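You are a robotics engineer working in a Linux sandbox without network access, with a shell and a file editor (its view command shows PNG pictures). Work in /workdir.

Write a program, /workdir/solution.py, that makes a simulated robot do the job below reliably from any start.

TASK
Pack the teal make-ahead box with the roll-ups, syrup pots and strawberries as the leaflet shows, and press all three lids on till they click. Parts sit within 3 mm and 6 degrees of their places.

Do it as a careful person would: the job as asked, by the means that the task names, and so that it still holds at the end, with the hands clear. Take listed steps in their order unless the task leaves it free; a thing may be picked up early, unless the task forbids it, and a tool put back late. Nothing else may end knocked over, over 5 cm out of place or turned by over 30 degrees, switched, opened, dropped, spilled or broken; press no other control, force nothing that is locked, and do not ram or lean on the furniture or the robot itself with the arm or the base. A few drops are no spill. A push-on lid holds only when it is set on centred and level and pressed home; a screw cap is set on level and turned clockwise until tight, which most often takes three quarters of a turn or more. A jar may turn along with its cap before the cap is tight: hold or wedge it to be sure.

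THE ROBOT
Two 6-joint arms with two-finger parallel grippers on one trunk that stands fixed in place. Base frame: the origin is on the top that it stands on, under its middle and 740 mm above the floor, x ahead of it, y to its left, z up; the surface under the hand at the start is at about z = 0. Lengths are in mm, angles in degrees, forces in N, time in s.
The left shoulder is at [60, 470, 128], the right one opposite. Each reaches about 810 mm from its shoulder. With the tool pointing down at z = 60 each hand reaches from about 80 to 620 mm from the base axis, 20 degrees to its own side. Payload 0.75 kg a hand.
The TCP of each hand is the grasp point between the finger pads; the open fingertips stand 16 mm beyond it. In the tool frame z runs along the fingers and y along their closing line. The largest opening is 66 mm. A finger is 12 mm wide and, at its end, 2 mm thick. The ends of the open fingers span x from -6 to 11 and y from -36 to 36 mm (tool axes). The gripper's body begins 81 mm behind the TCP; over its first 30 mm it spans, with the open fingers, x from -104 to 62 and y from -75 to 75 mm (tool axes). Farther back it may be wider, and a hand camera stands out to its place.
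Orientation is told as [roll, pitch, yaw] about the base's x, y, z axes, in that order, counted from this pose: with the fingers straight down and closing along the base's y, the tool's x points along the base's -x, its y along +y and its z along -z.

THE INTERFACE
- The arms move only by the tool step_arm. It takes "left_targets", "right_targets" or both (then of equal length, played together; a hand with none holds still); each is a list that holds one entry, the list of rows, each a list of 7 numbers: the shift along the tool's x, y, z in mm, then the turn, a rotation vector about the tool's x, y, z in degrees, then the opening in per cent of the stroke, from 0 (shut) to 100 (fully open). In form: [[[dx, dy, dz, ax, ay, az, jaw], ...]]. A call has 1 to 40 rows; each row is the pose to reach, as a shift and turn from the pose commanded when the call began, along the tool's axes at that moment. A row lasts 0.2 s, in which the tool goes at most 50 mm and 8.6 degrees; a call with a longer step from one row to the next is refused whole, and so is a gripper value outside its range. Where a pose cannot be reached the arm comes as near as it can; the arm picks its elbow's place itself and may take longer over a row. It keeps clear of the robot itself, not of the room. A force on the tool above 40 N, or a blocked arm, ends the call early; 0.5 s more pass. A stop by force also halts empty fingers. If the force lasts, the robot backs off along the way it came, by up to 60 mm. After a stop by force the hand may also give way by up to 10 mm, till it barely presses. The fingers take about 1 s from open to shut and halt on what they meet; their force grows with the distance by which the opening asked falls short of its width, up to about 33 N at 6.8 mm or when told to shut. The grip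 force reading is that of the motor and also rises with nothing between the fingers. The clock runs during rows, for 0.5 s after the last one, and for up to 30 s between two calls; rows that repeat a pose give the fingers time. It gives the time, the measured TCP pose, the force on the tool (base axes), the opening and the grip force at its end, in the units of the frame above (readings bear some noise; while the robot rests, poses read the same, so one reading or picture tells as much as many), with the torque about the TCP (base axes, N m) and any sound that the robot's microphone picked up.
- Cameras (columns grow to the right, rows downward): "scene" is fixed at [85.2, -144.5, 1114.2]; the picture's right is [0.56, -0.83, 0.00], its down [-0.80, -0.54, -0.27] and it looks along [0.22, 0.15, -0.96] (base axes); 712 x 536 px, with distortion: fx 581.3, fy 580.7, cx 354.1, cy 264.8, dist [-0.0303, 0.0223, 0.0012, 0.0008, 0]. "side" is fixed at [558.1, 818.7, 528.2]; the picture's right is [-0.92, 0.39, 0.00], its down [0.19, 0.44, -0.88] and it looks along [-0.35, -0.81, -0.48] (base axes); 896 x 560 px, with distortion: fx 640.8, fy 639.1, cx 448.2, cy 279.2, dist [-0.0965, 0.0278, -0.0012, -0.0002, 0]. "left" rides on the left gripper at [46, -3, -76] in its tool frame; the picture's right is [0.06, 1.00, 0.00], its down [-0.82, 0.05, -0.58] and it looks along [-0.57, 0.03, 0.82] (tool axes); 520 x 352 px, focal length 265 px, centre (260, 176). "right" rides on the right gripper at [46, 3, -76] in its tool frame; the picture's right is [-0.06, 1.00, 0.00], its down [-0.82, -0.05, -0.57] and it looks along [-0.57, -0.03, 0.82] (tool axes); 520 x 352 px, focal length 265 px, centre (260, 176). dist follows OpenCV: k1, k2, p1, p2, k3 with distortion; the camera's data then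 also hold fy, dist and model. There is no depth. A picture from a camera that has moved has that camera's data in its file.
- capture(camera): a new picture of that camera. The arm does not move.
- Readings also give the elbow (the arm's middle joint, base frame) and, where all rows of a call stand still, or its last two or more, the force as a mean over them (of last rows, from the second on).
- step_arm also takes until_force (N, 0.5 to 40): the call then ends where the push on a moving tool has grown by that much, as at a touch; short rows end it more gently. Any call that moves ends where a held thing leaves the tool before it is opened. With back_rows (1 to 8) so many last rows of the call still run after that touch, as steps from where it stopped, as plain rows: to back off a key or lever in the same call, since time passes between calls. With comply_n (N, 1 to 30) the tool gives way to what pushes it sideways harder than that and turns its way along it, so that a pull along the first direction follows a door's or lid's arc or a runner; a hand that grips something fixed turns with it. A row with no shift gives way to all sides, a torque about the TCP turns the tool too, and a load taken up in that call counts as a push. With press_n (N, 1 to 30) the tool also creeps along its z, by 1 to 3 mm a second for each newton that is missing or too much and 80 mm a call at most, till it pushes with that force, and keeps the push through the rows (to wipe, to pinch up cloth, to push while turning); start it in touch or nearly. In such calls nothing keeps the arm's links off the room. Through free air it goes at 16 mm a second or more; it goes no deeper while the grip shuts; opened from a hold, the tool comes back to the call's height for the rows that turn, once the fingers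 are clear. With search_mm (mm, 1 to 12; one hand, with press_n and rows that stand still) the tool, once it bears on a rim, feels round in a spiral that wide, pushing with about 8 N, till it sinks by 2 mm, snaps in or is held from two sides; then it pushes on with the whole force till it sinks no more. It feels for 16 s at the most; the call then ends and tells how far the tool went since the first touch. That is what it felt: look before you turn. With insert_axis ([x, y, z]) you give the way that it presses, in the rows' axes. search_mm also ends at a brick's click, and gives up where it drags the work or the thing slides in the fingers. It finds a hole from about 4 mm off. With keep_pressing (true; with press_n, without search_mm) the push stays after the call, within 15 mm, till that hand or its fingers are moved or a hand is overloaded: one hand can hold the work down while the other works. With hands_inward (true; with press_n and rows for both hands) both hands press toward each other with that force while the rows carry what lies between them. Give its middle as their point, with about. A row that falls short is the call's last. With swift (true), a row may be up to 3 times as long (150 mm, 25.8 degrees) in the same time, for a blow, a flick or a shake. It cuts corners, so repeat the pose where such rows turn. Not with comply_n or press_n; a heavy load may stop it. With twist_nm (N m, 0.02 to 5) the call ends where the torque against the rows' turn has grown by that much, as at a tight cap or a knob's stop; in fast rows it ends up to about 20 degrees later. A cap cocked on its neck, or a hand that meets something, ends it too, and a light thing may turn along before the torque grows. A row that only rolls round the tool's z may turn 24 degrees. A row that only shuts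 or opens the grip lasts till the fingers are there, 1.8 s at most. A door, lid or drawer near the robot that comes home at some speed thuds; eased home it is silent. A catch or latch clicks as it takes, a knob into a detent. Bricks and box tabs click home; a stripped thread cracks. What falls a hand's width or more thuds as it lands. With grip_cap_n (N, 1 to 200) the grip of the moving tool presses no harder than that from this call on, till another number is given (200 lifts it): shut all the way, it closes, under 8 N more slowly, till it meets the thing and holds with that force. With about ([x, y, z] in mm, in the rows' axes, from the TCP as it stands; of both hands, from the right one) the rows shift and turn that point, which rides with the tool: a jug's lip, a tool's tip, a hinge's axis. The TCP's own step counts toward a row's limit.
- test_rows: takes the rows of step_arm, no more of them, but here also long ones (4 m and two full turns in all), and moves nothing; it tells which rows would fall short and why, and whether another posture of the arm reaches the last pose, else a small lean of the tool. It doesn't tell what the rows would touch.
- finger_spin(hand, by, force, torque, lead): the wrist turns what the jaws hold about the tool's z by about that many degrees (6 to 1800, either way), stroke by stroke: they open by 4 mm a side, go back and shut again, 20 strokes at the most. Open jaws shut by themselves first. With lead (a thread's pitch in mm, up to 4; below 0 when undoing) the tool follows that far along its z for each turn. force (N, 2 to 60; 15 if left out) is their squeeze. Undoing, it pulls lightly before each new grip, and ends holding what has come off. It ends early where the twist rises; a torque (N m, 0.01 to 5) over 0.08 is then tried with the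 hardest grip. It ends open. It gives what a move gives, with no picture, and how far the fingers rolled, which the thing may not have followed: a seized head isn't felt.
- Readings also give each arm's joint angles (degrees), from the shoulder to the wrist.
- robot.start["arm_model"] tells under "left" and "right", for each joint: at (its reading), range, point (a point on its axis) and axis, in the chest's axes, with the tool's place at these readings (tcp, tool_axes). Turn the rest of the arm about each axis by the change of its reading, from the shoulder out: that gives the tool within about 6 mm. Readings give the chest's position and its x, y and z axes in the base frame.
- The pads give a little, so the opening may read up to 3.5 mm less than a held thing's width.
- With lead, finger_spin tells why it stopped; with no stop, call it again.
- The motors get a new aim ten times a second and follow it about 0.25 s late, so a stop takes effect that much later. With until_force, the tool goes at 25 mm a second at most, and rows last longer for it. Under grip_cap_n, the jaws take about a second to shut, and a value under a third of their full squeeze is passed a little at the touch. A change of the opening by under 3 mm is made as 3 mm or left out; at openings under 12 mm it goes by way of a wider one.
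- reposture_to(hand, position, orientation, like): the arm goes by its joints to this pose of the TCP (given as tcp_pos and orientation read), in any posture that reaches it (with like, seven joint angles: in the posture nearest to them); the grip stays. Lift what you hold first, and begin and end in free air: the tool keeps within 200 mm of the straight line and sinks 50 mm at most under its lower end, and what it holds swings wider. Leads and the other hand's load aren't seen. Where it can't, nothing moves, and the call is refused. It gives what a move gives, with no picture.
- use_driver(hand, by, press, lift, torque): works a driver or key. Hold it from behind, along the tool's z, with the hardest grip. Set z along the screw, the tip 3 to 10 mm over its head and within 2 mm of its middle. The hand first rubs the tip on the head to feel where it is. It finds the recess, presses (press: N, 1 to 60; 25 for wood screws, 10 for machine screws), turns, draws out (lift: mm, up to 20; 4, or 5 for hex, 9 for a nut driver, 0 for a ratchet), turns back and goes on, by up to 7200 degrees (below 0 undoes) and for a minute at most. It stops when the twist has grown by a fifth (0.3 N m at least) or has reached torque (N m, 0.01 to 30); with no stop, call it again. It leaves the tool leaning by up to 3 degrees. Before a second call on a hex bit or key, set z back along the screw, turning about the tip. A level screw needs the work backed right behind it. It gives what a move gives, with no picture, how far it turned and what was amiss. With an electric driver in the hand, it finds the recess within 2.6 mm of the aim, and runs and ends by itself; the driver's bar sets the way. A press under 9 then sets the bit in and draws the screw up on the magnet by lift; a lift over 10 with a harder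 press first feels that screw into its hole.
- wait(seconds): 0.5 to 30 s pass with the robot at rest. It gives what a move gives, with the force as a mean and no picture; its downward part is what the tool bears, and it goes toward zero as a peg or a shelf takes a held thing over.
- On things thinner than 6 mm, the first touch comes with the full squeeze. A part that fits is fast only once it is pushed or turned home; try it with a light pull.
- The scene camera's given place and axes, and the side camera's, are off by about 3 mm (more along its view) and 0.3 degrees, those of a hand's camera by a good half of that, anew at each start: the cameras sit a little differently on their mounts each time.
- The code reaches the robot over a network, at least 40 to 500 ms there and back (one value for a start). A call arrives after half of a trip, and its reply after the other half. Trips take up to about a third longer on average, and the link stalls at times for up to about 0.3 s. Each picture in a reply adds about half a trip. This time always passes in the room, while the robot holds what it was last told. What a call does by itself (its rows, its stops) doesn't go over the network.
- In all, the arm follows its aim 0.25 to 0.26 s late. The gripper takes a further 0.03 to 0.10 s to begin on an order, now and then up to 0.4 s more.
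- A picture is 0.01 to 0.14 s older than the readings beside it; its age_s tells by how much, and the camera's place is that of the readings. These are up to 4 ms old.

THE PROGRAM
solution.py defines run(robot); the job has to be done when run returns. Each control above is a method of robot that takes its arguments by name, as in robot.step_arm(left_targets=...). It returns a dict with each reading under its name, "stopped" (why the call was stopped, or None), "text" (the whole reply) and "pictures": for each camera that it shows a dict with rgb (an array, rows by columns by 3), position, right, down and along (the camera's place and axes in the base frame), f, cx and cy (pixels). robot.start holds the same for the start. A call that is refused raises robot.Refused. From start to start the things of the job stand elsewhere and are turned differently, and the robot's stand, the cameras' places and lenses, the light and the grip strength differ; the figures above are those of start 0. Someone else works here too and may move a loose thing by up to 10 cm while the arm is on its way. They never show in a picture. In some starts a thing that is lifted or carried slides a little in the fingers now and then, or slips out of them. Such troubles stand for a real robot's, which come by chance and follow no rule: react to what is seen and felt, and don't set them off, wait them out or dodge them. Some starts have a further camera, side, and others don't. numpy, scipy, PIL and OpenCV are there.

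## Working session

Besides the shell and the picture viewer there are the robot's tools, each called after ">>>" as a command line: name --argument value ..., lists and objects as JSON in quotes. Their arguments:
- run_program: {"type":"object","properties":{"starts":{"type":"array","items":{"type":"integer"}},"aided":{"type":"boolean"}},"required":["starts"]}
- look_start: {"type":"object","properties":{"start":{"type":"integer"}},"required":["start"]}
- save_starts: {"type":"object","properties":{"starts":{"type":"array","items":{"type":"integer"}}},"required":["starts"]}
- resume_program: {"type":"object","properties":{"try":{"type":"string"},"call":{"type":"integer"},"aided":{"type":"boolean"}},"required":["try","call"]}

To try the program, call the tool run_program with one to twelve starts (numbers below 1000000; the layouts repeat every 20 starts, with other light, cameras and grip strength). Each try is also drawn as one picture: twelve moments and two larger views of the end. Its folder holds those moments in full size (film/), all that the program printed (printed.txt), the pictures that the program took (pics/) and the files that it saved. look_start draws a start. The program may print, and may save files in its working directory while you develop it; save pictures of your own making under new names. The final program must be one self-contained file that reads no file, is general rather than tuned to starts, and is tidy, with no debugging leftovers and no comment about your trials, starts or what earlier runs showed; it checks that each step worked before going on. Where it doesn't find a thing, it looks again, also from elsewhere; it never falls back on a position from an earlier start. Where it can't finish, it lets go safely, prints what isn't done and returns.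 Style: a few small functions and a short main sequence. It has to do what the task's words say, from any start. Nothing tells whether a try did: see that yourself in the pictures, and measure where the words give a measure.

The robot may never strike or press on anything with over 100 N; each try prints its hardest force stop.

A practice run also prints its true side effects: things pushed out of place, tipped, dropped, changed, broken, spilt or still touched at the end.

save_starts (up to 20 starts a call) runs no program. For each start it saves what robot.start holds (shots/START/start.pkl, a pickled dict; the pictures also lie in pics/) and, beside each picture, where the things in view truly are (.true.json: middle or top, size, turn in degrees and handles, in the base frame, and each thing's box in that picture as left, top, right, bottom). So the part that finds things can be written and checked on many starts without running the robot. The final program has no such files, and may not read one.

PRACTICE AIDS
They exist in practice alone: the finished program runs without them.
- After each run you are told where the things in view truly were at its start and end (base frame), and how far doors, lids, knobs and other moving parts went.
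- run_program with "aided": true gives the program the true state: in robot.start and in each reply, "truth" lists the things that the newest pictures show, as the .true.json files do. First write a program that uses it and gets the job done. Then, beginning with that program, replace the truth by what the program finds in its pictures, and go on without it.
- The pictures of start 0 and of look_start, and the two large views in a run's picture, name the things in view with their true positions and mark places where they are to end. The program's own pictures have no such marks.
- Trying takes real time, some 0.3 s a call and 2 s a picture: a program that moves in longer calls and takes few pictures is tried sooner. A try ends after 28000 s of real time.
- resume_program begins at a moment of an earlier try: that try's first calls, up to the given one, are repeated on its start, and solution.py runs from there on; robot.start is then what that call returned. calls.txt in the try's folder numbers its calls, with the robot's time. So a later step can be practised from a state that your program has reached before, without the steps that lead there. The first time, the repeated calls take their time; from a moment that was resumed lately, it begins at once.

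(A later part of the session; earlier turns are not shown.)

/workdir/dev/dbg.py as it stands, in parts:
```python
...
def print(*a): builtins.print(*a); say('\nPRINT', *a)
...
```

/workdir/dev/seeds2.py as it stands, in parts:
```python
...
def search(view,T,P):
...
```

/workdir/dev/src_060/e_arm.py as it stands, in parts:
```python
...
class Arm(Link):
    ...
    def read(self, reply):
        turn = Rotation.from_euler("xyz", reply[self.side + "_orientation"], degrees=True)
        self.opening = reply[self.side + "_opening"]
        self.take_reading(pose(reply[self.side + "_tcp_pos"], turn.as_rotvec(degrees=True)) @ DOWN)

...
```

>>> run_program --starts '[13,219,220,221]' --aided true

```text
start 13: the program ran to its end; ended at 819 s after 448 calls; force stops 0; side effects: none; picture: runs/064_start13/film.png
truly, at the start (base frame, mm): make-ahead box middle [271.0, -3.0, 28.0], turned 164.0 degrees; long divider middle [283.0, -260.0, 27.0], turned -90.0 degrees; short divider middle [243.0, -225.0, 27.0], turned -90.0 degrees; roll-up rack middle [410.0, 380.0, 24.0], turned -90.0 degrees; french toast roll-up middle [484.0, 225.0, 22.0], turned -90.0 degrees; french toast roll-up middle [428.0, 225.0, 22.0], turned -90.0 degrees; french toast roll-up middle [372.0, 225.0, 22.0], turned -90.0 degrees; french toast roll-up middle [316.0, 225.0, 22.0], turned -90.0 degrees; syrup pot middle [260.0, 410.0, 21.0], turned -90.0 degrees; garnish strawberry middle [253.0, 260.0, 21.0], turned -90.0 degrees; syrup pot middle [260.0, 335.0, 21.0], turned -90.0 degrees; garnish strawberry middle [253.0, 185.0, 21.0], turned -90.0 degrees; syrup pot lid middle [99.0, -278.0, 5.0], turned -92.0 degrees; syrup pot lid middle [267.0, -443.0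, 9.0], turned -103.0 degrees; make-ahead box lid middle [415.0, -315.0, 18.0], turned -90.0 degrees; roll-up tray middle [365.0, 295.0, 9.0], turned -90.0 degrees
truly, at the end (base frame, mm): make-ahead box middle [196.0, 2.0, 28.0], turned -90.0 degrees; long divider middle [196.0, -5.0, 27.0], turned -180.0 degrees; short divider middle [196.0, -57.0, 27.0], turned -90.0 degrees; roll-up rack middle [410.0, 380.0, 24.0], turned -90.0 degrees; french toast roll-up middle [484.0, 225.0, 22.0], turned -90.0 degrees; french toast roll-up middle [428.0, 225.0, 22.0], turned -90.0 degrees; french toast roll-up middle [372.0, 225.0, 22.0], turned -90.0 degrees; french toast roll-up middle [316.0, 225.0, 22.0], turned -90.0 degrees; syrup pot middle [260.0, 410.0, 21.0], turned -90.0 degrees; garnish strawberry middle [246.0, -33.0, 20.0], turned 1.0 degrees; syrup pot middle [260.0, 335.0, 21.0], turned -90.0 degrees; garnish strawberry middle [151.0, -39.0, 20.0], turned -3.0 degrees; syrup pot lid middle [99.0, -278.0, 5.0], turned -92.0 degrees; syrup pot lid middle [267.0, -443.0, 9.0], turned -103.0 degrees; make-ahead box lid middle [415.0, -315.0, 18.0], turned -90.0 degrees; box lid tray middle [365.0, -315.0, 8.0], turned -90.0 degrees

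start 219: the program ran to its end; ended at 1053 s after 473 calls; force stops 0; side effects: none; picture: runs/064_start219/film.png
truly, at the start (base frame, mm): make-ahead box middle [299.0, -30.0, 28.0], turned 4.0 degrees; long divider middle [283.0, -260.0, 27.0], turned -90.0 degrees; short divider middle [243.0, -225.0, 27.0], turned -90.0 degrees; roll-up rack middle [410.0, 380.0, 24.0], turned -90.0 degrees; french toast roll-up middle [484.0, 225.0, 22.0], turned -90.0 degrees; french toast roll-up middle [428.0, 225.0, 22.0], turned -90.0 degrees; french toast roll-up middle [372.0, 225.0, 22.0], turned -90.0 degrees; french toast roll-up middle [316.0, 225.0, 22.0], turned -90.0 degrees; syrup pot middle [260.0, 410.0, 21.0], turned -90.0 degrees; garnish strawberry middle [253.0, 260.0, 21.0], turned -90.0 degrees; syrup pot middle [260.0, 335.0, 21.0], turned -90.0 degrees; garnish strawberry middle [253.0, 185.0, 21.0], turned -90.0 degrees; syrup pot lid middle [94.0, -338.0, 5.0], turned -48.0 degrees; syrup pot lid middle [255.0, -425.0, 9.0], turned -90.0 degrees; make-ahead box lid middle [415.0, -315.0, 18.0], turned -90.0 degrees; make-ahead box leaflet middle [630.0, -10.0, 133.0], turned -90.0 degrees
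truly, at the end (base frame, mm): make-ahead box middle [193.0, 0.0, 28.0], turned -91.0 degrees; long divider middle [194.0, -7.0, 27.0], turned -1.0 degrees; short divider middle [193.0, -59.0, 27.0], turned -91.0 degrees; roll-up rack middle [410.0, 380.0, 24.0], turned -90.0 degrees; french toast roll-up middle [484.0, 225.0, 22.0], turned -90.0 degrees; french toast roll-up middle [428.0, 225.0, 22.0], turned -90.0 degrees; french toast roll-up middle [372.0, 225.0, 22.0], turned -90.0 degrees; french toast roll-up middle [316.0, 225.0, 22.0], turned -90.0 degrees; syrup pot middle [260.0, 410.0, 21.0], turned -90.0 degrees; garnish strawberry middle [238.0, -26.0, 20.0], turned 1.0 degrees; syrup pot middle [260.0, 335.0, 21.0], turned -90.0 degrees; garnish strawberry middle [148.0, -40.0, 20.0], turned -6.0 degrees; syrup pot lid middle [94.0, -338.0, 5.0], turned -48.0 degrees; syrup pot lid middle [255.0, -425.0, 9.0], turned -90.0 degrees; make-ahead box lid middle [415.0, -315.0, 18.0], turned -90.0 degrees; box lid tray middle [365.0, -315.0, 8.0], turned -90.0 degrees

start 220: the program ran to its end; ended at 791 s after 413 calls; force stops 0; side effects: none; picture: runs/064_start220/film.png
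truly, at the start (base frame, mm): make-ahead box middle [344.0, -11.0, 28.0], turned -83.0 degrees; long divider middle [283.0, -260.0, 27.0], turned -90.0 degrees; short divider middle [243.0, -225.0, 27.0], turned -90.0 degrees; roll-up rack middle [395.0, 359.0, 24.0], turned 87.0 degrees; french toast roll-up middle [484.0, 225.0, 22.0], turned -90.0 degrees; french toast roll-up middle [428.0, 225.0, 22.0], turned -90.0 degrees; french toast roll-up middle [372.0, 225.0, 22.0], turned -90.0 degrees; french toast roll-up middle [316.0, 225.0, 22.0], turned -90.0 degrees; syrup pot middle [260.0, 410.0, 21.0], turned -90.0 degrees; garnish strawberry middle [253.0, 260.0, 21.0], turned -90.0 degrees; syrup pot middle [260.0, 335.0, 21.0], turned -90.0 degrees; garnish strawberry middle [253.0, 185.0, 21.0], turned -90.0 degrees; syrup pot lid middle [132.0, -285.0, 5.0], turned 85.0 degrees; syrup pot lid middle [264.0, -447.0, 9.0], turned -79.0 degrees; make-ahead box lid middle [415.0, -315.0, 18.0], turned -90.0 degrees; roll-up tray middle [365.0, 295.0, 9.0], turned -90.0 degrees
truly, at the end (base frame, mm): make-ahead box middle [187.0, 6.0, 28.0], turned -90.0 degrees; long divider middle [188.0, -2.0, 27.0], turned 0.0 degrees; short divider middle [188.0, -54.0, 27.0], turned -90.0 degrees; roll-up rack middle [395.0, 359.0, 24.0], turned 87.0 degrees; french toast roll-up middle [484.0, 225.0, 22.0], turned -90.0 degrees; french toast roll-up middle [428.0, 225.0, 22.0], turned -90.0 degrees; french toast roll-up middle [372.0, 225.0, 22.0], turned -90.0 degrees; french toast roll-up middle [316.0, 225.0, 22.0], turned -90.0 degrees; syrup pot middle [260.0, 410.0, 21.0], turned -90.0 degrees; garnish strawberry middle [142.0, -21.0, 20.0], turned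 7.0 degrees; syrup pot middle [260.0, 335.0, 21.0], turned -90.0 degrees; garnish strawberry middle [237.0, -23.0, 20.0], turned -21.0 degrees; syrup pot lid middle [132.0, -285.0, 5.0], turned 85.0 degrees; syrup pot lid middle [264.0, -447.0, 9.0], turned -79.0 degrees; make-ahead box lid middle [415.0, -315.0, 18.0], turned -90.0 degrees; box lid tray middle [365.0, -315.0, 8.0], turned -90.0 degrees

start 221: the program ran to its end; ended at 974 s after 493 calls; force stops 0; side effects: none; picture: runs/064_start221/film.png
truly, at the start (base frame, mm): make-ahead box middle [362.0, -19.0, 28.0], turned -93.0 degrees; long divider middle [130.0, -268.0, 23.0], turned -130.0 degrees; short divider middle [243.0, -225.0, 27.0], turned -90.0 degrees; roll-up rack middle [410.0, 380.0, 24.0], turned -90.0 degrees; french toast roll-up middle [484.0, 225.0, 22.0], turned -90.0 degrees; french toast roll-up middle [428.0, 225.0, 22.0], turned -90.0 degrees; french toast roll-up middle [372.0, 225.0, 22.0], turned -90.0 degrees; french toast roll-up middle [316.0, 225.0, 22.0], turned -90.0 degrees; syrup pot middle [240.0, 425.0, 21.0], turned 82.0 degrees; garnish strawberry middle [253.0, 260.0, 21.0], turned -90.0 degrees; syrup pot middle [260.0, 335.0, 21.0], turned -90.0 degrees; garnish strawberry middle [253.0, 185.0, 21.0], turned -90.0 degrees; syrup pot lid middle [245.0, -345.0, 9.0], turned -90.0 degrees; syrup pot lid middle [261.0, -447.0, 9.0], turned 12.0 degrees; make-ahead box lid middle [415.0, -315.0, 18.0], turned -90.0 degrees; roll-up tray middle [365.0, 295.0, 9.0], turned -90.0 degrees
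truly, at the end (base frame, mm): make-ahead box middle [195.0, 2.0, 28.0], turned -90.0 degrees; long divider middle [195.0, -5.0, 27.0], turned 180.0 degrees; short divider middle [195.0, -58.0, 27.0], turned -90.0 degrees; roll-up rack middle [410.0, 380.0, 24.0], turned -90.0 degrees; french toast roll-up middle [484.0, 225.0, 22.0], turned -90.0 degrees; french toast roll-up middle [428.0, 225.0, 22.0], turned -90.0 degrees; french toast roll-up middle [372.0, 225.0, 22.0], turned -90.0 degrees; french toast roll-up middle [316.0, 225.0, 22.0], turned -90.0 degrees; syrup pot middle [240.0, 425.0, 21.0], turned 82.0 degrees; garnish strawberry middle [242.0, -31.0, 20.0], turned 0.0 degrees; syrup pot middle [260.0, 335.0, 21.0], turned -90.0 degrees; garnish strawberry middle [262.0, 188.0, 21.0], turned -117.0 degrees; syrup pot lid middle [245.0, -345.0, 9.0], turned -90.0 degrees; syrup pot lid middle [261.0, -447.0, 9.0], turned 12.0 degrees; make-ahead box lid middle [415.0, -315.0, 18.0], turned -90.0 degrees; box lid tray middle [365.0, -315.0, 8.0], turned -90.0 degrees
```

```bash
cd /workdir; for r in runs/064_*; do echo $r; cat $r/printed.txt | head; grep -hE '^(RES|GAVEUP|Setback)' $r/trace.txt | cut -c1-150; done
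```

```text
runs/064_start13
RES release left True (-1.0 1.1 -1) tilt 0 says 0
RES provoke left True [-13. -16.] 1.5 (-1.0 1.1 -1) tilt 0 says 0 -> (-5.0 5.1 0) tilt 18 says 18
RES back left True [15. 17.] 2.5 (-5.0 5.1 0) tilt 18 says 18 -> (0.0 1.1 -1) tilt 0 says 0
RES provoke left True [-13. -16.] 1.5 (0.0 1.1 -1) tilt 0 says 0 -> (-4.0 4.1 0) tilt 18 says 18
RES back left True [15. 17.] 1.5 (-4.0 4.1 0) tilt 18 says 18 -> (0.0 1.1 -1) tilt 0 says 0
RES release left True (1.0 0.1 -1) tilt 0 says 0
RES provoke left True [27. -4.] 1.5 (1.0 0.1 -1) tilt 0 says 0 -> (0.0 -4.9 -3) tilt 27 says 25
RES back left True [-19.   7.] 2.5 (0.0 -4.9 -3) tilt 27 says 25 -> (1.0 3.1 -1) tilt 0 says 0
RES provoke left True [-13. -16.] 2.5 (1.0 3.1 -1) tilt 0 says 0 -> (-2.0 6.1 0) tilt 18 says 18
RES back left True [15. 17.] 1.5 (-2.0 6.1 0) tilt 18 says 18 -> (1.0 3.1 -1) tilt 0 says 0
RES release right True (1.0 1.1 0) tilt 0 says 0
RES provoke right True [-13. -16.] 1.5 (1.0 1.1 0) tilt 0 says 0 -> (-3.0 4.1 1) tilt 18 says 18
RES back right True [15. 17.] 1.5 (-3.0 4.1 1) tilt 18 says 18 -> (3.0 2.1 2) tilt 0 says 0
RES provoke right True [-13. -16.] 1.5 (3.0 2.1 2) tilt 0 says 0 -> (-1.0 5.1 3) tilt 18 says 18
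RES back right True [15. 17.] 2.5 (-1.0 5.1 3) tilt 18 says 18 -> (3.0 3.1 5) tilt 0 says 0
RES release right True (1.0 0.1 0) tilt 0 says 0
RES provoke right True [-13. -16.] 2.5 (1.0 0.1 0) tilt 0 says 0 -> (-3.0 4.1 0) tilt 18 says 18
RES back right True [15. 17.] 2.5 (-3.0 4.1 0) tilt 18 says 18 -> (2.0 1.1 -1) tilt 0 says 0
RES provoke right True [-13. -16.] 2.5 (2.0 1.1 -1) tilt 0 says 0 -> (-2.0 5.1 0) tilt 18 says 18
RES back right True [15. 17.] 1.5 (-2.0 5.1 0) tilt 18 says 18 -> (3.0 2.1 -1) tilt 0 says 0
RES release right True (-4.0 4.1 1) tilt 18 says 18
RES back right True [15. 17.] 2.5 (-4.0 4.1 1) tilt 18 says 18 -> (1.0 1.1 1) tilt 0 says 0
RES provoke right True [-13. -16.] 1.5 (1.0 1.1 1) tilt 0 says 0 -> (-3.0 5.1 2) tilt 18 says 18
RES back right True [15. 17.] 2.5 (-3.0 5.1 2) tilt 18 says 18 -> (2.0 1.1 1) tilt 0 says 0
RES provoke right True [-13. -16.] 2.5 (2.0 1.1 1) tilt 0 says 0 -> (-2.0 5.1 2) tilt 18 says 18
RES back right True [15. 17.] 1.5 (-2.0 5.1 2) tilt 18 says 18 -> (3.0 1.1 1) tilt 0 says 0
RES release right True (-3.0 5.1 0) tilt 18 says 18
RES back right True [15. 17.] 1.5 (-3.0 5.1 0) tilt 18 says 18 -> (1.0 1.1 -2) tilt 0 says 0
RES provoke right True [-13. -16.] 1.5 (1.0 1.1 -2) tilt 0 says 0 -> (-3.0 5.1 0) tilt 18 says 18
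RES back right True [15. 17.] 2.5 (-3.0 5.1 0) tilt 18 says 18 -> (3.0 0.1 0) tilt 0 says 0
RES provoke right True [27. -4.] 1.5 (3.0 0.1 0) tilt 0 says 0 -> (2.0 -4.9 -3) tilt 27 says 0
GAVEUP 27
runs/064_start219
RES release left True (-0.4 0.9 0) tilt 0 says 0
RES provoke left True [-13. -16.] 1.5 (-0.4 0.9 0) tilt 0 says 0 -> (-4.4 3.8 2) tilt 18 says 18
RES back left True [15. 17.] 2.5 (-4.4 3.8 2) tilt 18 says 18 -> (1.7 -2.1 0) tilt 0 says 0
RES provoke left True [-13. -16.] 1.5 (1.7 -2.1 0) tilt 0 says 0 -> (1.7 -2.1 0) tilt 0 says 0
RES release left True (0.6 -0.7 -1) tilt 0 says 0
RES provoke left True [27. -4.] 2.5 (0.6 -0.7 -1) tilt 0 says 0 -> (-0.3 -5.7 -11) tilt 38 says 39
RES back left True [-32.  12.] 2.5 (-0.3 -5.7 -11) tilt 38 says 39 -> (3.5 4.3 -7) tilt 0 says 0
RES provoke left True [-13. -16.] 2.5 (3.5 4.3 -7) tilt 0 says 0 -> (0.5 8.3 -6) tilt 18 says 18
RES back left True [15. 17.] 2.5 (0.5 8.3 -6) tilt 18 says 18 -> (3.5 4.3 -7) tilt 0 says 0
RES release right True (-1.4 3.9 4) tilt 18 says 18
RES back right True [15. 17.] 2.5 (-1.4 3.9 4) tilt 18 says 18 -> (3.6 1.0 4) tilt 0 says 0
RES provoke right True [-13. -16.] 2.5 (3.6 1.0 4) tilt 0 says 0 -> (-0.4 3.9 4) tilt 18 says 18
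RES back right True [15. 17.] 2.5 (-0.4 3.9 4) tilt 18 says 18 -> (3.6 1.0 5) tilt 0 says 0
RES provoke right True [-13. -16.] 1.5 (3.6 1.0 5) tilt 0 says 0 -> (-0.4 3.9 6) tilt 18 says 18
RES back right True [15. 17.] 1.5 (-0.4 3.9 6) tilt 18 says 18 -> (3.6 1.0 7) tilt 0 says 0
RES release left False (9.8 222.1 -88) tilt 0 says 0
RES release right True (1.6 0.9 0) tilt 0 says 0
RES provoke right True [-13. -16.] 2.5 (1.6 0.9 0) tilt 0 says 0 -> (-3.4 4.9 -1) tilt 18 says 18
RES back right True [15. 17.] 2.5 (-3.4 4.9 -1) tilt 18 says 18 -> (2.6 2.0 0) tilt 0 says 0
RES provoke right True [-27. -19.] 2.5 (2.6 2.0 0) tilt 0 says 0 -> (-1.6 10.9 2) tilt 29 says 29
RES back right True [28. 19.] 1.5 (-1.6 10.9 2) tilt 29 says 29 -> (-1.6 10.9 2) tilt 29 says 0
GAVEUP 29
RES release left True (0.7 -1.7 5) tilt 0 says 0
RES provoke left True [-27. -19.] 1.5 (0.7 -1.7 5) tilt 0 says 0 -> (0.7 -1.7 5) tilt 0 says 0
RES provoke left True [-27. -19.] 1.5 (0.7 -1.7 5) tilt 0 says 0 -> (-3.4 1.2 7) tilt 18 says 18
RES back left True [15. 17.] 1.5 (-3.4 1.2 7) tilt 18 says 18 -> (1.7 -3.7 6) tilt 0 says 0
RES release right True (1.6 0.3 1) tilt 0 says 0
RES provoke right True [27. -4.] 2.5 (1.6 0.3 1) tilt 0 says 0 -> (-0.3 -4.7 -4) tilt 38 says 29
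RES back right True [28. 19.] 1.5 (-0.3 -4.7 -4) tilt 38 says 29 -> (-0.3 -4.7 -4) tilt 38 says 29
RES back right True [28. 19.] 2.5 (-0.3 -4.7 -4) tilt 38 says 29 -> (0.7 -4.7 -5) tilt 39 says 29
RES back right True [28. 19.] 3.5 (0.7 -4.7 -5) tilt 39 says 29 -> (2.7 -4.7 -5) tilt 39 says 29
runs/064_start220
RES release left True (0.0 2.1 1) tilt 0 says 0
RES provoke left True [-13. -16.] 2.5 (0.0 2.1 1) tilt 0 says 0 -> (-4.0 8.1 5) tilt 29 says 29
RES back left True [28. 19.] 1.5 (-4.0 8.1 5) tilt 29 says 29 -> (3.0 2.1 3) tilt 0 says 0
RES provoke left True [-27. -19.] 1.5 (3.0 2.1 3) tilt 0 says 0 -> (-2.0 8.1 7) tilt 29 says 29
RES back left True [28. 19.] 1.5 (-2.0 8.1 7) tilt 29 says 29 -> (4.0 1.1 5) tilt 0 says 0
RES release left True (0.0 1.1 0) tilt 0 says 0
RES provoke left True [-13. -16.] 1.5 (0.0 1.1 0) tilt 0 says 0 -> (-5.0 8.1 5) tilt 29 says 29
RES back left True [28. 19.] 2.5 (-5.0 8.1 5) tilt 29 says 29 -> (1.0 1.1 2) tilt 0 says 0
RES provoke left True [-27. -19.] 1.5 (1.0 1.1 2) tilt 0 says 0 -> (1.0 1.1 2) tilt 0 says 0
RES release right True (-2.0 5.1 2) tilt 18 says 18
RES back right True [15. 17.] 2.5 (-2.0 5.1 2) tilt 18 says 18 -> (3.0 1.1 2) tilt 0 says 0
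RES provoke right True [-13. -16.] 1.5 (3.0 1.1 2) tilt 0 says 0 -> (3.0 1.1 1) tilt 0 says 0
RES provoke right True [-13. -16.] 2.5 (3.0 1.1 1) tilt 0 says 0 -> (-1.0 5.1 2) tilt 18 says 18
RES back right True [15. 17.] 1.5 (-1.0 5.1 2) tilt 18 says 18 -> (3.0 2.1 2) tilt 0 says 0
RES release right True (3.0 1.1 -1) tilt 0 says 0
RES provoke right True [-13. -16.] 1.5 (3.0 1.1 -1) tilt 0 says 0 -> (0.0 7.1 0) tilt 18 says 18
RES back right True [15. 17.] 2.5 (0.0 7.1 0) tilt 18 says 18 -> (3.0 4.1 1) tilt 0 says 0
RES provoke right True [-27. -19.] 2.5 (3.0 4.1 1) tilt 0 says 0 -> (0.0 10.1 1) tilt 29 says 29
RES back right True [28. 19.] 2.5 (0.0 10.1 1) tilt 29 says 29 -> (2.0 9.1 7) tilt 29 says 0
GAVEUP 29
RES release right True (1.0 1.1 1) tilt 0 says 0
RES provoke right True [-27. -19.] 2.5 (1.0 1.1 1) tilt 0 says 0 -> (-2.0 10.1 2) tilt 29 says 29
RES back right True [28. 19.] 1.5 (-2.0 10.1 2) tilt 29 says 29 -> (4.0 3.1 0) tilt 0 says 0
RES provoke right True [27. -4.] 1.5 (4.0 3.1 0) tilt 0 says 0 -> (3.0 -4.9 -1) tilt 32 says 25
RES back right True [-19.   7.] 2.5 (3.0 -4.9 -1) tilt 32 says 25 -> (3.0 -2.9 -6) tilt 39 says 39
RES back right True [-32.  12.] 3.5 (3.0 -2.9 -6) tilt 39 says 39 -> (3.0 0.1 -13) tilt 39 says 39
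RES back right True [-32.  12.] 4.5 (3.0 0.1 -13) tilt 39 says 39 -> (3.0 7.1 -21) tilt 39 says 0
GAVEUP 39
runs/064_start221
RES release left True (-1.0 2.1 0) tilt 0 says 0
RES provoke left True [-13. -16.] 1.5 (-1.0 2.1 0) tilt 0 says 0 -> (-5.0 6.1 2) tilt 18 says 18
RES back left True [15. 17.] 2.5 (-5.0 6.1 2) tilt 18 says 18 -> (0.0 1.1 2) tilt 0 says 0
RES provoke left True [-13. -16.] 1.5 (0.0 1.1 2) tilt 0 says 0 -> (-4.0 4.1 3) tilt 18 says 18
RES back left True [15. 17.] 2.5 (-4.0 4.1 3) tilt 18 says 18 -> (0.0 1.1 2) tilt 0 says 0
RES release left True (-1.0 2.1 -1) tilt 0 says 0
RES provoke left True [-13. -16.] 2.5 (-1.0 2.1 -1) tilt 0 says 0 -> (-5.0 5.1 1) tilt 18 says 18
RES back left True [15. 17.] 2.5 (-5.0 5.1 1) tilt 18 says 18 -> (0.0 1.1 -1) tilt 0 says 0
RES provoke left True [-27. -19.] 2.5 (0.0 1.1 -1) tilt 0 says 0 -> (-5.0 9.1 3) tilt 29 says 29
RES back left True [28. 19.] 1.5 (-5.0 9.1 3) tilt 29 says 29 -> (0.0 2.1 0) tilt 0 says 0
RES release right True (-2.0 9.1 5) tilt 29 says 29
RES back right True [28. 19.] 1.5 (-2.0 9.1 5) tilt 29 says 29 -> (0.0 8.1 13) tilt 29 says 29
RES back right True [28. 19.] 2.5 (0.0 8.1 13) tilt 29 says 29 -> (1.0 8.1 14) tilt 29 says 29
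RES back right True [28. 19.] 3.5 (1.0 8.1 14) tilt 29 says 29 -> (2.0 4.1 20) tilt 18 says 18
RES release right True (-3.0 4.1 1) tilt 18 says 18
RES back right True [15. 17.] 2.5 (-3.0 4.1 1) tilt 18 says 18 -> (0.0 1.1 1) tilt 0 says 0
RES provoke right True [-27. -19.] 2.5 (0.0 1.1 1) tilt 0 says 0 -> (-5.0 9.1 5) tilt 29 says 29
RES back right True [28. 19.] 2.5 (-5.0 9.1 5) tilt 29 says 29 -> (2.0 2.1 4) tilt 0 says 0
RES provoke right True [27. -4.] 2.5 (2.0 2.1 4) tilt 0 says 0 -> (2.0 -4.9 -2) tilt 35 says 29
RES back right True [28. 19.] 1.5 (2.0 -4.9 -2) tilt 35 says 29 -> (2.0 -4.9 -3) tilt 37 says 29
RES back right True [28. 19.] 2.5 (2.0 -4.9 -3) tilt 37 says 29 -> (2.0 -3.9 -3) tilt 38 says 29
RES back right True [28. 19.] 3.5 (2.0 -3.9 -3) tilt 38 says 29 -> (2.0 -2.9 -3) tilt 39 says 29
Setback stopped in row 6 (left hand): the held thing left the tool; the commanded pose is now the measured one
Setback the left hand falls short
RES release left False (13.0 296.1 -88) tilt 0 says 0
RES release left False (20.0 222.1 -117) tilt 39 says 0
GAVEUP 39
RES release left True (-1.0 3.1 -2) tilt 0 says 0
RES provoke left True [-13. -16.] 2.5 (-1.0 3.1 -2) tilt 0 says 0 -> (-5.0 6.1 0) tilt 18 says 18
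RES back left True [15. 17.] 1.5 (-5.0 6.1 0) tilt 18 says 18 -> (-1.0 3.1 -1) tilt 0 says 0
RES provoke left True [27. -4.] 1.5 (-1.0 3.1 -1) tilt 0 says 0 -> (-2.0 -4.9 -2) tilt 26 says 25
RES back left True [-19.   7.] 2.5 (-2.0 -4.9 -2) tilt 26 says 25 -> (0.0 3.1 0) tilt 0 says 0
```

```bash
cd /workdir && python3 - <<'EOF'
import re, glob
for f in sorted(glob.glob('runs/064_*/trace.txt')):
    L = open(f).read().split('\n')
    for i, l in enumerate(L):
        if l.startswith('RES back') or (l.startswith('RES provoke') and re.search(r'-> .*tilt [23]\d', l)):
            blk = L[i-9:i]
            seeds = [x for x in blk if x.startswith('SEEDS')]
            miss = [re.search(r'miss (\[.*?\])', x).group(1) for x in blk if 'miss' in x][-4:]
            F = [re.search(r' F(\[.*?\])', x).group(1) for x in blk if 'miss' in x][-4:]
            look = [x for x in blk if x.startswith('LOOK')]
            m = re.search(r'<(.*?)>', look[-1]) if look else None
            print(f[14:18], l[4:8], l.split()[2][0], l[l.index(']')+2:].replace('tilt ','t').replace('says ','s'), '|', miss[1] if len(miss) > 1 else '', F[1] if len(F) > 1 else '', '|', m and m.group(1), seeds[-1][6:45] if seeds else 'NOSEEDS')
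EOF
```

```text
13/t back l 2.5 (-5.0 5.1 0) t18 s18 -> (0.0 1.1 -1) t0 s0 | [1.2 0.  1.3] [-0.2, 2.7, 3.9] | 0.45/0.44/0 64 [1.88 0.58 0.53 1.29 0.86] says 0 tr
13/t back l 1.5 (-4.0 4.1 0) t18 s18 -> (0.0 1.1 -1) t0 s0 | [ 0.5 -0.3  0.9] [0.0, -1.6, 1.5] | 0.40/0.47/0 64 [1.86 0.58 0.59 1.31 0.85] says 0 tr
13/t prov l 1.5 (1.0 0.1 -1) t0 s0 -> (0.0 -4.9 -3) t27 s25 | [-0.5  1.1  0.6] [-1.3, 2.9, 2.6] | 0.96/0.96/6 0.98/0.98/2 59 [1.23 0.43 0.64 1.91 1.45] says 25 t
13/t back l 2.5 (0.0 -4.9 -3) t27 s25 -> (1.0 3.1 -1) t0 s0 | [ 0.2 -0.1  0.4] [0.7, -2.0, 4.6] | 0.95/0.95/2 0.96/0.96/1 59 [1.83 0.46 0.58 1.43 0.85] says 0 tr
13/t back l 1.5 (-2.0 6.1 0) t18 s18 -> (1.0 3.1 -1) t0 s0 | [0.4 0.3 0.3] [0.6, -0.5, 1.7] | 0.98/0.98/2 0.97/0.97/1 59 [1.84 0.43 0.6  1.37 0.87] says 0 tr
13/t back r 1.5 (-3.0 4.1 1) t18 s18 -> (3.0 2.1 2) t0 s0 | [ 0.3 -0.3  1.7] [0.6, 0.1, 2.1] | 0.34/0.36/0 67 [1.7  0.48 0.67 1.09 0.66] says 0 tr
13/t back r 2.5 (-1.0 5.1 3) t18 s18 -> (3.0 3.1 5) t0 s0 | [0.8 0.6 1.8] [0.5, -0.1, 3.0] | 0.32/0.35/0 67 [1.64 0.48 0.68 1.09 0.62] says 0 tr
13/t back r 2.5 (-3.0 4.1 0) t18 s18 -> (2.0 1.1 -1) t0 s0 | [-0.4  1.1  2.3] [-0.4, -0.3, 5.6] | 0.46/0.47/0 64 [1.75 0.57 0.76 1.16 0.77] says 0 tr
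13/t back r 1.5 (-2.0 5.1 0) t18 s18 -> (3.0 2.1 -1) t0 s0 | [-0.1  1.2  1.5] [-1.1, 0.1, 3.6] | 0.47/0.47/0 64 [1.73 0.48 0.67 1.18 0.76] says 0 tr
13/t back r 2.5 (-4.0 4.1 1) t18 s18 -> (1.0 1.1 1) t0 s0 | [0.3 0.7 1.1] [1.1, 0.9, 2.5] | 0.30/0.26/0 68 [1.77 0.5  0.75 1.09 0.68] says 0 tr
13/t back r 2.5 (-3.0 5.1 2) t18 s18 -> (2.0 1.1 1) t0 s0 | [0.1 0.9 1.6] [-0.1, -0.2, 2.8] | 0.27/0.34/0 68 [1.73 0.47 0.66 1.08 0.7 ] says 0 tr
13/t back r 1.5 (-2.0 5.1 2) t18 s18 -> (3.0 1.1 1) t0 s0 | [0.1 0.7 0.8] [0.3, -0.1, 2.0] | 0.33/0.28/0 68 [1.76 0.51 0.73 1.13 0.66] says 0 tr
13/t back r 1.5 (-3.0 5.1 0) t18 s18 -> (1.0 1.1 -2) t0 s0 | [-0.1 -0.4  0.6] [0.1, -0.8, 2.9] | 0.28/0.28/0 63 [1.82 0.42 0.71 1.11 0.74] says 0 tr
13/t back r 2.5 (-3.0 5.1 0) t18 s18 -> (3.0 0.1 0) t0 s0 | [-0.3  0.2  0.6] [0.1, -1.5, 2.8] | 0.95/0.95/1 0.94/0.94/1 63 [1.8  0.4  0.72 1.11 0.74] says 0 tr
13/t prov r 1.5 (3.0 0.1 0) t0 s0 -> (2.0 -4.9 -3) t27 s0 | [-0.2  0.7  1. ] [-0.7, 0.5, 2.5] | 0.18/0.18/0 63 [0.76 0.66 0.81 1.04 0.79] says 25 t
219/ back l 2.5 (-4.4 3.8 2) t18 s18 -> (1.7 -2.1 0) t0 s0 | [-0.1  0.1  0.9] [0.0, 0.0, 1.8] | 0.95/0.95/2 0.95/0.95/1 60 [1.84 0.28 0.41 1.22 0.84] says 0 tr
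219/ prov l 2.5 (0.6 -0.7 -1) t0 s0 -> (-0.3 -5.7 -11) t38 s39 | [-0.1 -0.7  1.6] [0.8, -0.7, 2.8] | 0.98/0.98/5 0.98/0.98/2 55 [1.09 0.73 1.07 1.41 1.65] says 39 t
219/ back l 2.5 (-0.3 -5.7 -11) t38 s39 -> (3.5 4.3 -7) t0 s0 | [0.6 0.2 0.2] [0.8, 0.2, 1.3] | 0.95/0.95/5 0.98/0.98/2 55 [1.9  0.52 0.63 1.38 0.92] says 0 tr
219/ back l 2.5 (0.5 8.3 -6) t18 s18 -> (3.5 4.3 -7) t0 s0 | [-0.4 -0.9  2.1] [0.4, -2.4, 0.2] | 0.96/0.96/3 0.95/0.95/1 55 [1.89 0.43 0.58 1.34 0.9 ] says 0 tr
219/ back r 2.5 (-1.4 3.9 4) t18 s18 -> (3.6 1.0 4) t0 s0 | [-0.4  0.9  2.1] [-1.3, -1.6, 5.1] | 0.36/0.36/0 63 [1.7  0.44 0.64 1.09 0.7 ] says 0 tr
219/ back r 2.5 (-0.4 3.9 4) t18 s18 -> (3.6 1.0 5) t0 s0 | [0.6 0.8 1.6] [-0.4, 0.0, 3.7] | 0.31/0.28/0 63 [1.67 0.43 0.61 1.05 0.68] says 0 tr
219/ back r 1.5 (-0.4 3.9 6) t18 s18 -> (3.6 1.0 7) t0 s0 | [ 0.1 -0.2  1.3] [-0.1, -0.5, 3.0] | 0.32/0.32/0 63 [1.71 0.42 0.63 1.07 0.68] says 0 tr
219/ back r 2.5 (-3.4 4.9 -1) t18 s18 -> (2.6 2.0 0) t0 s0 | [-0.4  1.9  2.9] [-0.2, 1.0, 5.1] | 0.39/0.38/1 69 [1.63 0.5  0.6  1.22 0.77] says 0 tr
219/ prov r 2.5 (2.6 2.0 0) t0 s0 -> (-1.6 10.9 2) t29 s29 | [-0.9  0.4  2.2] [-0.3, -1.1, 4.9] | 0.47/0.47/0 69 [0.48 0.94 1.19 0.3  0.93] says 29 t
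219/ back r 1.5 (-1.6 10.9 2) t29 s29 -> (-1.6 10.9 2) t29 s0 | [0.5 1.2 1.8] [-0.1, 0.1, 2.4] | 0.33/0.33/0 69 [0.54 0.18 0.17 0.35 0.79] says 39 t
219/ back l 1.5 (-3.4 1.2 7) t18 s18 -> (1.7 -3.7 6) t0 s0 | [-0.4 -0.1 -0.2] [0.2, -0.6, 1.2] | 0.45/0.45/3 56 [1.88 0.2  0.28 1.17 0.86] says 0 tr
219/ prov r 2.5 (1.6 0.3 1) t0 s0 -> (-0.3 -4.7 -4) t38 s29 | [-0.9  1.   2.6] [0.6, -0.3, 5.7] | 0.36/0.36/0 65 [0.84 0.88 1.25 0.86 0.87] says 29 t
219/ back r 1.5 (-0.3 -4.7 -4) t38 s29 -> (-0.3 -4.7 -4) t38 s29 | [-0.   0.6  0.9] [0.4, -0.2, 1.5] | 0.34/0.37/0 65 [0.89 0.86 1.23 0.86 0.86] says 29 t
219/ back r 2.5 (-0.3 -4.7 -4) t38 s29 -> (0.7 -4.7 -5) t39 s29 | [0.4 1.  1.6] [0.4, 1.0, 3.0] | 0.35/0.38/0 65 [0.85 0.83 1.2  0.85 0.89] says 29 t
219/ back r 3.5 (0.7 -4.7 -5) t39 s29 -> (2.7 -4.7 -5) t39 s29 | [0.2 1.3 2.2] [0.2, 0.2, 3.6] | 0.44/0.47/0 65 [0.83 0.83 1.18 0.92 0.94] says 29 t
220/ prov l 2.5 (0.0 2.1 1) t0 s0 -> (-4.0 8.1 5) t29 s29 | [-1.2 -0.3  1.3] [-0.3, 0.9, 2.8] | 0.74/0.74/2 0.76/0.76/1 61 [0.59 1.25 1.57 0.79 1.32] says 29 t
220/ back l 1.5 (-4.0 8.1 5) t29 s29 -> (3.0 2.1 3) t0 s0 | [-0.5 -0.8  0.7] [-0.1, -0.8, 2.8] | 0.96/0.96/2 0.96/0.96/1 61 [1.84 0.45 0.67 1.36 0.87] says 0 tr
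220/ prov l 1.5 (3.0 2.1 3) t0 s0 -> (-2.0 8.1 7) t29 s29 | [-0.3 -1.3 -0.1] [0.5, -1.8, 4.9] | 0.75/0.75/2 0.76/0.76/1 61 [0.6  1.23 1.46 0.84 1.36] says 29 t
220/ back l 1.5 (-2.0 8.1 7) t29 s29 -> (4.0 1.1 5) t0 s0 | [-1.1 -0.9  0.4] [0.4, 0.6, 2.7] | 0.97/0.97/2 0.97/0.97/1 61 [1.88 0.5  0.69 1.4  0.89] says 0 tr
220/ prov l 1.5 (0.0 1.1 0) t0 s0 -> (-5.0 8.1 5) t29 s29 | [ 0.4 -1.4  0.1] [0.4, -1.7, 2.6] | 0.78/0.78/4 0.79/0.79/2 56 [0.72 1.41 1.66 0.96 1.31] says 29 t
220/ back l 2.5 (-5.0 8.1 5) t29 s29 -> (1.0 1.1 2) t0 s0 | [0.5 0.7 0.5] [0.4, 0.9, 1.7] | 0.94/0.94/5 0.94/0.94/2 56 [1.88 0.6  0.59 1.46 0.92] says 0 tr
220/ back r 2.5 (-2.0 5.1 2) t18 s18 -> (3.0 1.1 2) t0 s0 | [0.6 0.5 1.8] [0.0, 0.6, 2.6] | 0.92/0.92/1 0.92/0.92/1 58 [1.85 0.56 0.74 1.19 0.83] says 0 tr
220/ back r 1.5 (-1.0 5.1 2) t18 s18 -> (3.0 2.1 2) t0 s0 | [-1.2 -0.6  1.1] [-0.5, 0.9, 2.1] | 0.90/0.90/2 0.91/0.91/1 58 [1.87 0.56 0.76 1.18 0.78] says 0 tr
220/ back r 2.5 (0.0 7.1 0) t18 s18 -> (3.0 4.1 1) t0 s0 | [-0.9  1.2  2.2] [0.2, -0.4, 5.4] | 0.40/0.41/0 59 [1.84 0.47 0.73 1.31 0.84] says 0 tr
220/ prov r 2.5 (3.0 4.1 1) t0 s0 -> (0.0 10.1 1) t29 s29 | [-0.8  0.1  1.7] [0.0, -0.9, 3.5] | 0.37/0.40/0 59 [0.63 1.12 1.36 0.48 1.07] says 29 t
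220/ back r 2.5 (0.0 10.1 1) t29 s29 -> (2.0 9.1 7) t29 s0 | [0.7 0.3 1.8] [0.7, -0.8, 4.0] | 0.36/0.39/0 59 [0.63 1.12 1.36 0.48 1.07] says 29 t
220/ prov r 2.5 (1.0 1.1 1) t0 s0 -> (-2.0 10.1 2) t29 s29 | [1.  0.2 2.1] [0.0, -0.2, 3.9] | 0.35/0.37/0 59 [0.58 1.17 1.43 0.45 1.13] says 29 t
220/ back r 1.5 (-2.0 10.1 2) t29 s29 -> (4.0 3.1 0) t0 s0 | [0.2 0.3 1. ] [0.0, -0.5, 4.7] | 0.31/0.34/0 59 [1.79 0.57 0.54 1.42 0.95] says 0 tr
220/ prov r 1.5 (4.0 3.1 0) t0 s0 -> (3.0 -4.9 -1) t32 s25 | [-0.1  1.5  1.7] [-0.5, -1.4, 4.3] | 0.43/0.42/0 59 [0.61 0.88 1.   1.23 1.19] says 25 t
220/ back r 2.5 (3.0 -4.9 -1) t32 s25 -> (3.0 -2.9 -6) t39 s39 | [-0.4  0.2  0.4] [0.0, 0.0, 1.2] | 0.30/0.34/0 59 [0.84 0.83 1.21 0.86 1.25] says 39 t
220/ back r 3.5 (3.0 -2.9 -6) t39 s39 -> (3.0 0.1 -13) t39 s39 | [-0.8  0.8  1.3] [0.4, 0.9, 1.1] | 0.33/0.36/0 59 [0.9  0.84 1.19 0.87 1.23] says 39 t
220/ back r 4.5 (3.0 0.1 -13) t39 s39 -> (3.0 7.1 -21) t39 s0 | [0.5 0.5 1.2] [-0.3, -0.7, 3.4] | 0.35/0.36/0 59 [0.93 0.65 0.96 0.76 1.11] says 39 t
221/ back l 2.5 (-5.0 6.1 2) t18 s18 -> (0.0 1.1 2) t0 s0 | [0.5 0.3 1.1] [0.1, 1.5, 2.7] | 0.97/0.97/1 0.98/0.98/0 61 [1.98 0.51 0.7  1.42 0.82] says 0 tr
221/ back l 2.5 (-4.0 4.1 3) t18 s18 -> (0.0 1.1 2) t0 s0 | [ 1.2 -0.2  1.7] [0.5, 0.4, 2.4] | 0.98/0.98/1 0.98/0.98/0 61 [2.03 0.6  0.77 1.49 0.85] says 0 tr
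221/ back l 2.5 (-5.0 5.1 1) t18 s18 -> (0.0 1.1 -1) t0 s0 | [-0.4 -1.2  1.8] [-0.2, 0.0, 2.3] | 0.98/0.98/2 0.98/0.98/1 57 [1.96 0.49 0.54 1.45 0.78] says 0 tr
221/ prov l 2.5 (0.0 1.1 -1) t0 s0 -> (-5.0 9.1 3) t29 s29 | [-0.9 -0.8  1.6] [0.2, 0.8, 2.9] | 0.88/0.88/3 0.85/0.85/1 57 [0.77 1.38 1.66 0.84 1.24] says 29 t
221/ back l 1.5 (-5.0 9.1 3) t29 s29 -> (0.0 2.1 0) t0 s0 | [-0.2 -0.3  0.7] [-0.1, 0.3, 2.0] | 0.92/0.92/4 0.91/0.91/1 57 [1.96 0.48 0.53 1.43 0.81] says 0 tr
221/ back r 1.5 (-2.0 9.1 5) t29 s29 -> (0.0 8.1 13) t29 s29 | [0.6 0.  1.5] [-0.1, 0.3, 2.4] | 0.75/0.75/8 0.74/0.74/2 68 [0.46 1.11 1.56 0.51 0.81] says 29 t
221/ back r 2.5 (0.0 8.1 13) t29 s29 -> (1.0 8.1 14) t29 s29 | [0.7 1.1 2.3] [1.1, 0.6, 3.0] | 0.35/0.35/3 0.65/0.65/3 68 [0.52 1.1  1.57 0.4  0.74] says 29 t
221/ back r 3.5 (1.0 8.1 14) t29 s29 -> (2.0 4.1 20) t18 s18 | [-1.2  1.1  3. ] [-0.6, 0.5, 3.4] | 0.55/0.55/6 0.73/0.73/3 68 [0.42 1.68 1.29 0.46 0.56] says 18 t
221/ back r 2.5 (-3.0 4.1 1) t18 s18 -> (0.0 1.1 1) t0 s0 | [ 0.7 -0.6  0.6] [0.0, -2.1, 5.8] | 0.92/0.92/2 0.92/0.92/1 66 [1.83 0.45 0.66 1.   0.71] says 0 tr
221/ prov r 2.5 (0.0 1.1 1) t0 s0 -> (-5.0 9.1 5) t29 s29 | [-0.5  1.2  1.6] [-0.2, 0.0, 4.2] | 0.72/0.72/1 0.73/0.73/0 66 [0.47 1.15 1.48 0.53 1.04] says 29 t
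221/ back r 2.5 (-5.0 9.1 5) t29 s29 -> (2.0 2.1 4) t0 s0 | [-0.2  0.7  2.7] [-0.1, -0.3, 3.0] | 0.94/0.94/1 0.94/0.94/0 66 [1.8  0.47 0.59 1.01 0.72] says 0 tr
221/ prov r 2.5 (2.0 2.1 4) t0 s0 -> (2.0 -4.9 -2) t35 s29 | [-0.5  2.2  1.9] [-0.4, -0.4, 3.7] | 0.95/0.95/5 0.97/0.97/2 66 [0.65 0.73 1.14 0.69 0.64] says 29 t
221/ back r 1.5 (2.0 -4.9 -2) t35 s29 -> (2.0 -4.9 -3) t37 s29 | [0.2 0.7 0.6] [0.4, -0.7, 2.3] | 0.76/0.76/12 0.97/0.97/4 66 [0.73 0.71 1.15 0.55 0.72] says 29 t
221/ back r 2.5 (2.0 -4.9 -3) t37 s29 -> (2.0 -3.9 -3) t38 s29 | [-0.6  1.2  1.5] [0.4, -0.3, 1.5] | 0.21/0.21/1 0.96/0.96/4 66 [0.76 0.68 1.18 0.61 0.73] says 29 t
221/ back r 3.5 (2.0 -3.9 -3) t38 s29 -> (2.0 -2.9 -3) t39 s29 | [-0.8  0.8  2.4] [0.0, 1.1, 2.8] | 0.23/0.23/3 0.95/0.95/4 66 [0.78 0.71 1.21 0.66 0.78] says 29 t
221/ back l 1.5 (-5.0 6.1 0) t18 s18 -> (-1.0 3.1 -1) t0 s0 | [ 0.8 -0.7 -0.2] [-0.1, 1.3, 1.8] | 0.99/0.99/2 0.99/0.99/1 62 [1.93 0.62 0.76 1.38 0.86] says 0 tr
221/ prov l 1.5 (-1.0 3.1 -1) t0 s0 -> (-2.0 -4.9 -2) t26 s25 | [0.1 0.8 0.6] [-0.7, 1.6, 2.2] | 0.98/0.98/6 0.98/0.98/2 62 [1.17 0.81 0.91 1.57 1.01] says 25 t
221/ back l 2.5 (-2.0 -4.9 -2) t26 s25 -> (0.0 3.1 0) t0 s0 | [-0.2 -0.1  0.2] [-0.4, 0.7, 3.1] | 0.98/0.98/3 0.99/0.99/1 62 [1.93 0.61 0.74 1.43 0.87] says 0 tr
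```

```bash
cd /workdir && grep -n "def seeds_on" -A45 dev/src/b_vision.py
```

```text
175:def seeds_on(view, shape, T):
176-    """Where the seeds in view lie on a shape at T, in the camera's frame."""
177-    spots = speckle(view, T)
178-    rays = view.rays(np.argwhere((spots == ndimage.maximum_filter(spots, 3)) & (spots > 0.8))[:, ::-1])
179-    rays = rays[np.isfinite(shape.depth(T, rays, -2))]
180-    return rays * shape.depth(T, rays)[:, None]
181-
182-
183-def seed_score(view, seeds, T):
184-    """How well known seeds can be laid on those in view, with a berry's axis near the pose T."""
185-    spots, random, steps = speckle(view, T), np.random.default_rng(0), np.zeros((2000, 6))
186-    leeway = np.array([0.7, 0.7, 0.5, 3, 3, 3.5])
187-    for spread in (1, 0.5, 0.25, 0.12):
188-        steps += spread * leeway * random.normal(size=steps.shape)
189-        ways = seeds @ (T[:3, :3] @ Rotation.from_rotvec(steps[:, 3:], degrees=True).as_matrix()).transpose(0, 2, 1)
190-        points = ways + carried(T, steps[:, None, :3])
191-        facing = np.clip(-(ways * points).sum(2) / norm(ways, axis=2) / norm(points, axis=2) - 0.35, 0, 0.3)
192-        hits = cv2.remap(spots, view.pixels(points).astype(np.float32), None, cv2.INTER_LINEAR)
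193-        scores = (hits * facing).sum(1) / (facing.sum(1) + 1) - 0.03 * norm(steps / leeway, axis=1) ** 2
194-        steps = np.repeat(steps[np.argsort(-scores)[:100]], 20, axis=0)
195-    return scores.max()
196-
197-
198-CELL = 2.5
199-TABLE = np.stack(np.meshgrid(np.arange(-40, 600, CELL), np.arange(-620, 660, CELL), indexing="ij"), -1)
200-OPEN_TABLE = (TABLE[..., 0] < 540) & (norm(TABLE, axis=2) > 130)
201-
202-
203-def footprint(solids, yaw):
204-    """A pattern that is positive under the solids and negative round them."""
205-    corners = [carried(level(yaw=yaw), solid)[:, 1::-1] / CELL for solid in solids]
206-    half = int(abs(np.vstack(corners)).max()) + 7
207-
208-    def filled(groups):
209-        mask = np.zeros((2 * half + 1, 2 * half + 1), np.uint8)
210-        for points in groups:
211-            cv2.fillConvexPoly(mask, cv2.convexHull(np.rint((points + half) * 8).astype(np.int32)), 1, shift=3)
212-        return mask
213-
214-    inside, distance = filled(corners), ndimage.distance_transform_edt(1 - filled([np.vstack(corners)]))
215-    round_it = (distance > 1) & (distance < 5)
216-    return (inside / inside.sum() - round_it / round_it.sum()).astype(np.float32)
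217-
218-
219-def roundness(plan, radius):
220-    """Up to 1: how much of a circle round each cell the edges of a picture follow."""
```

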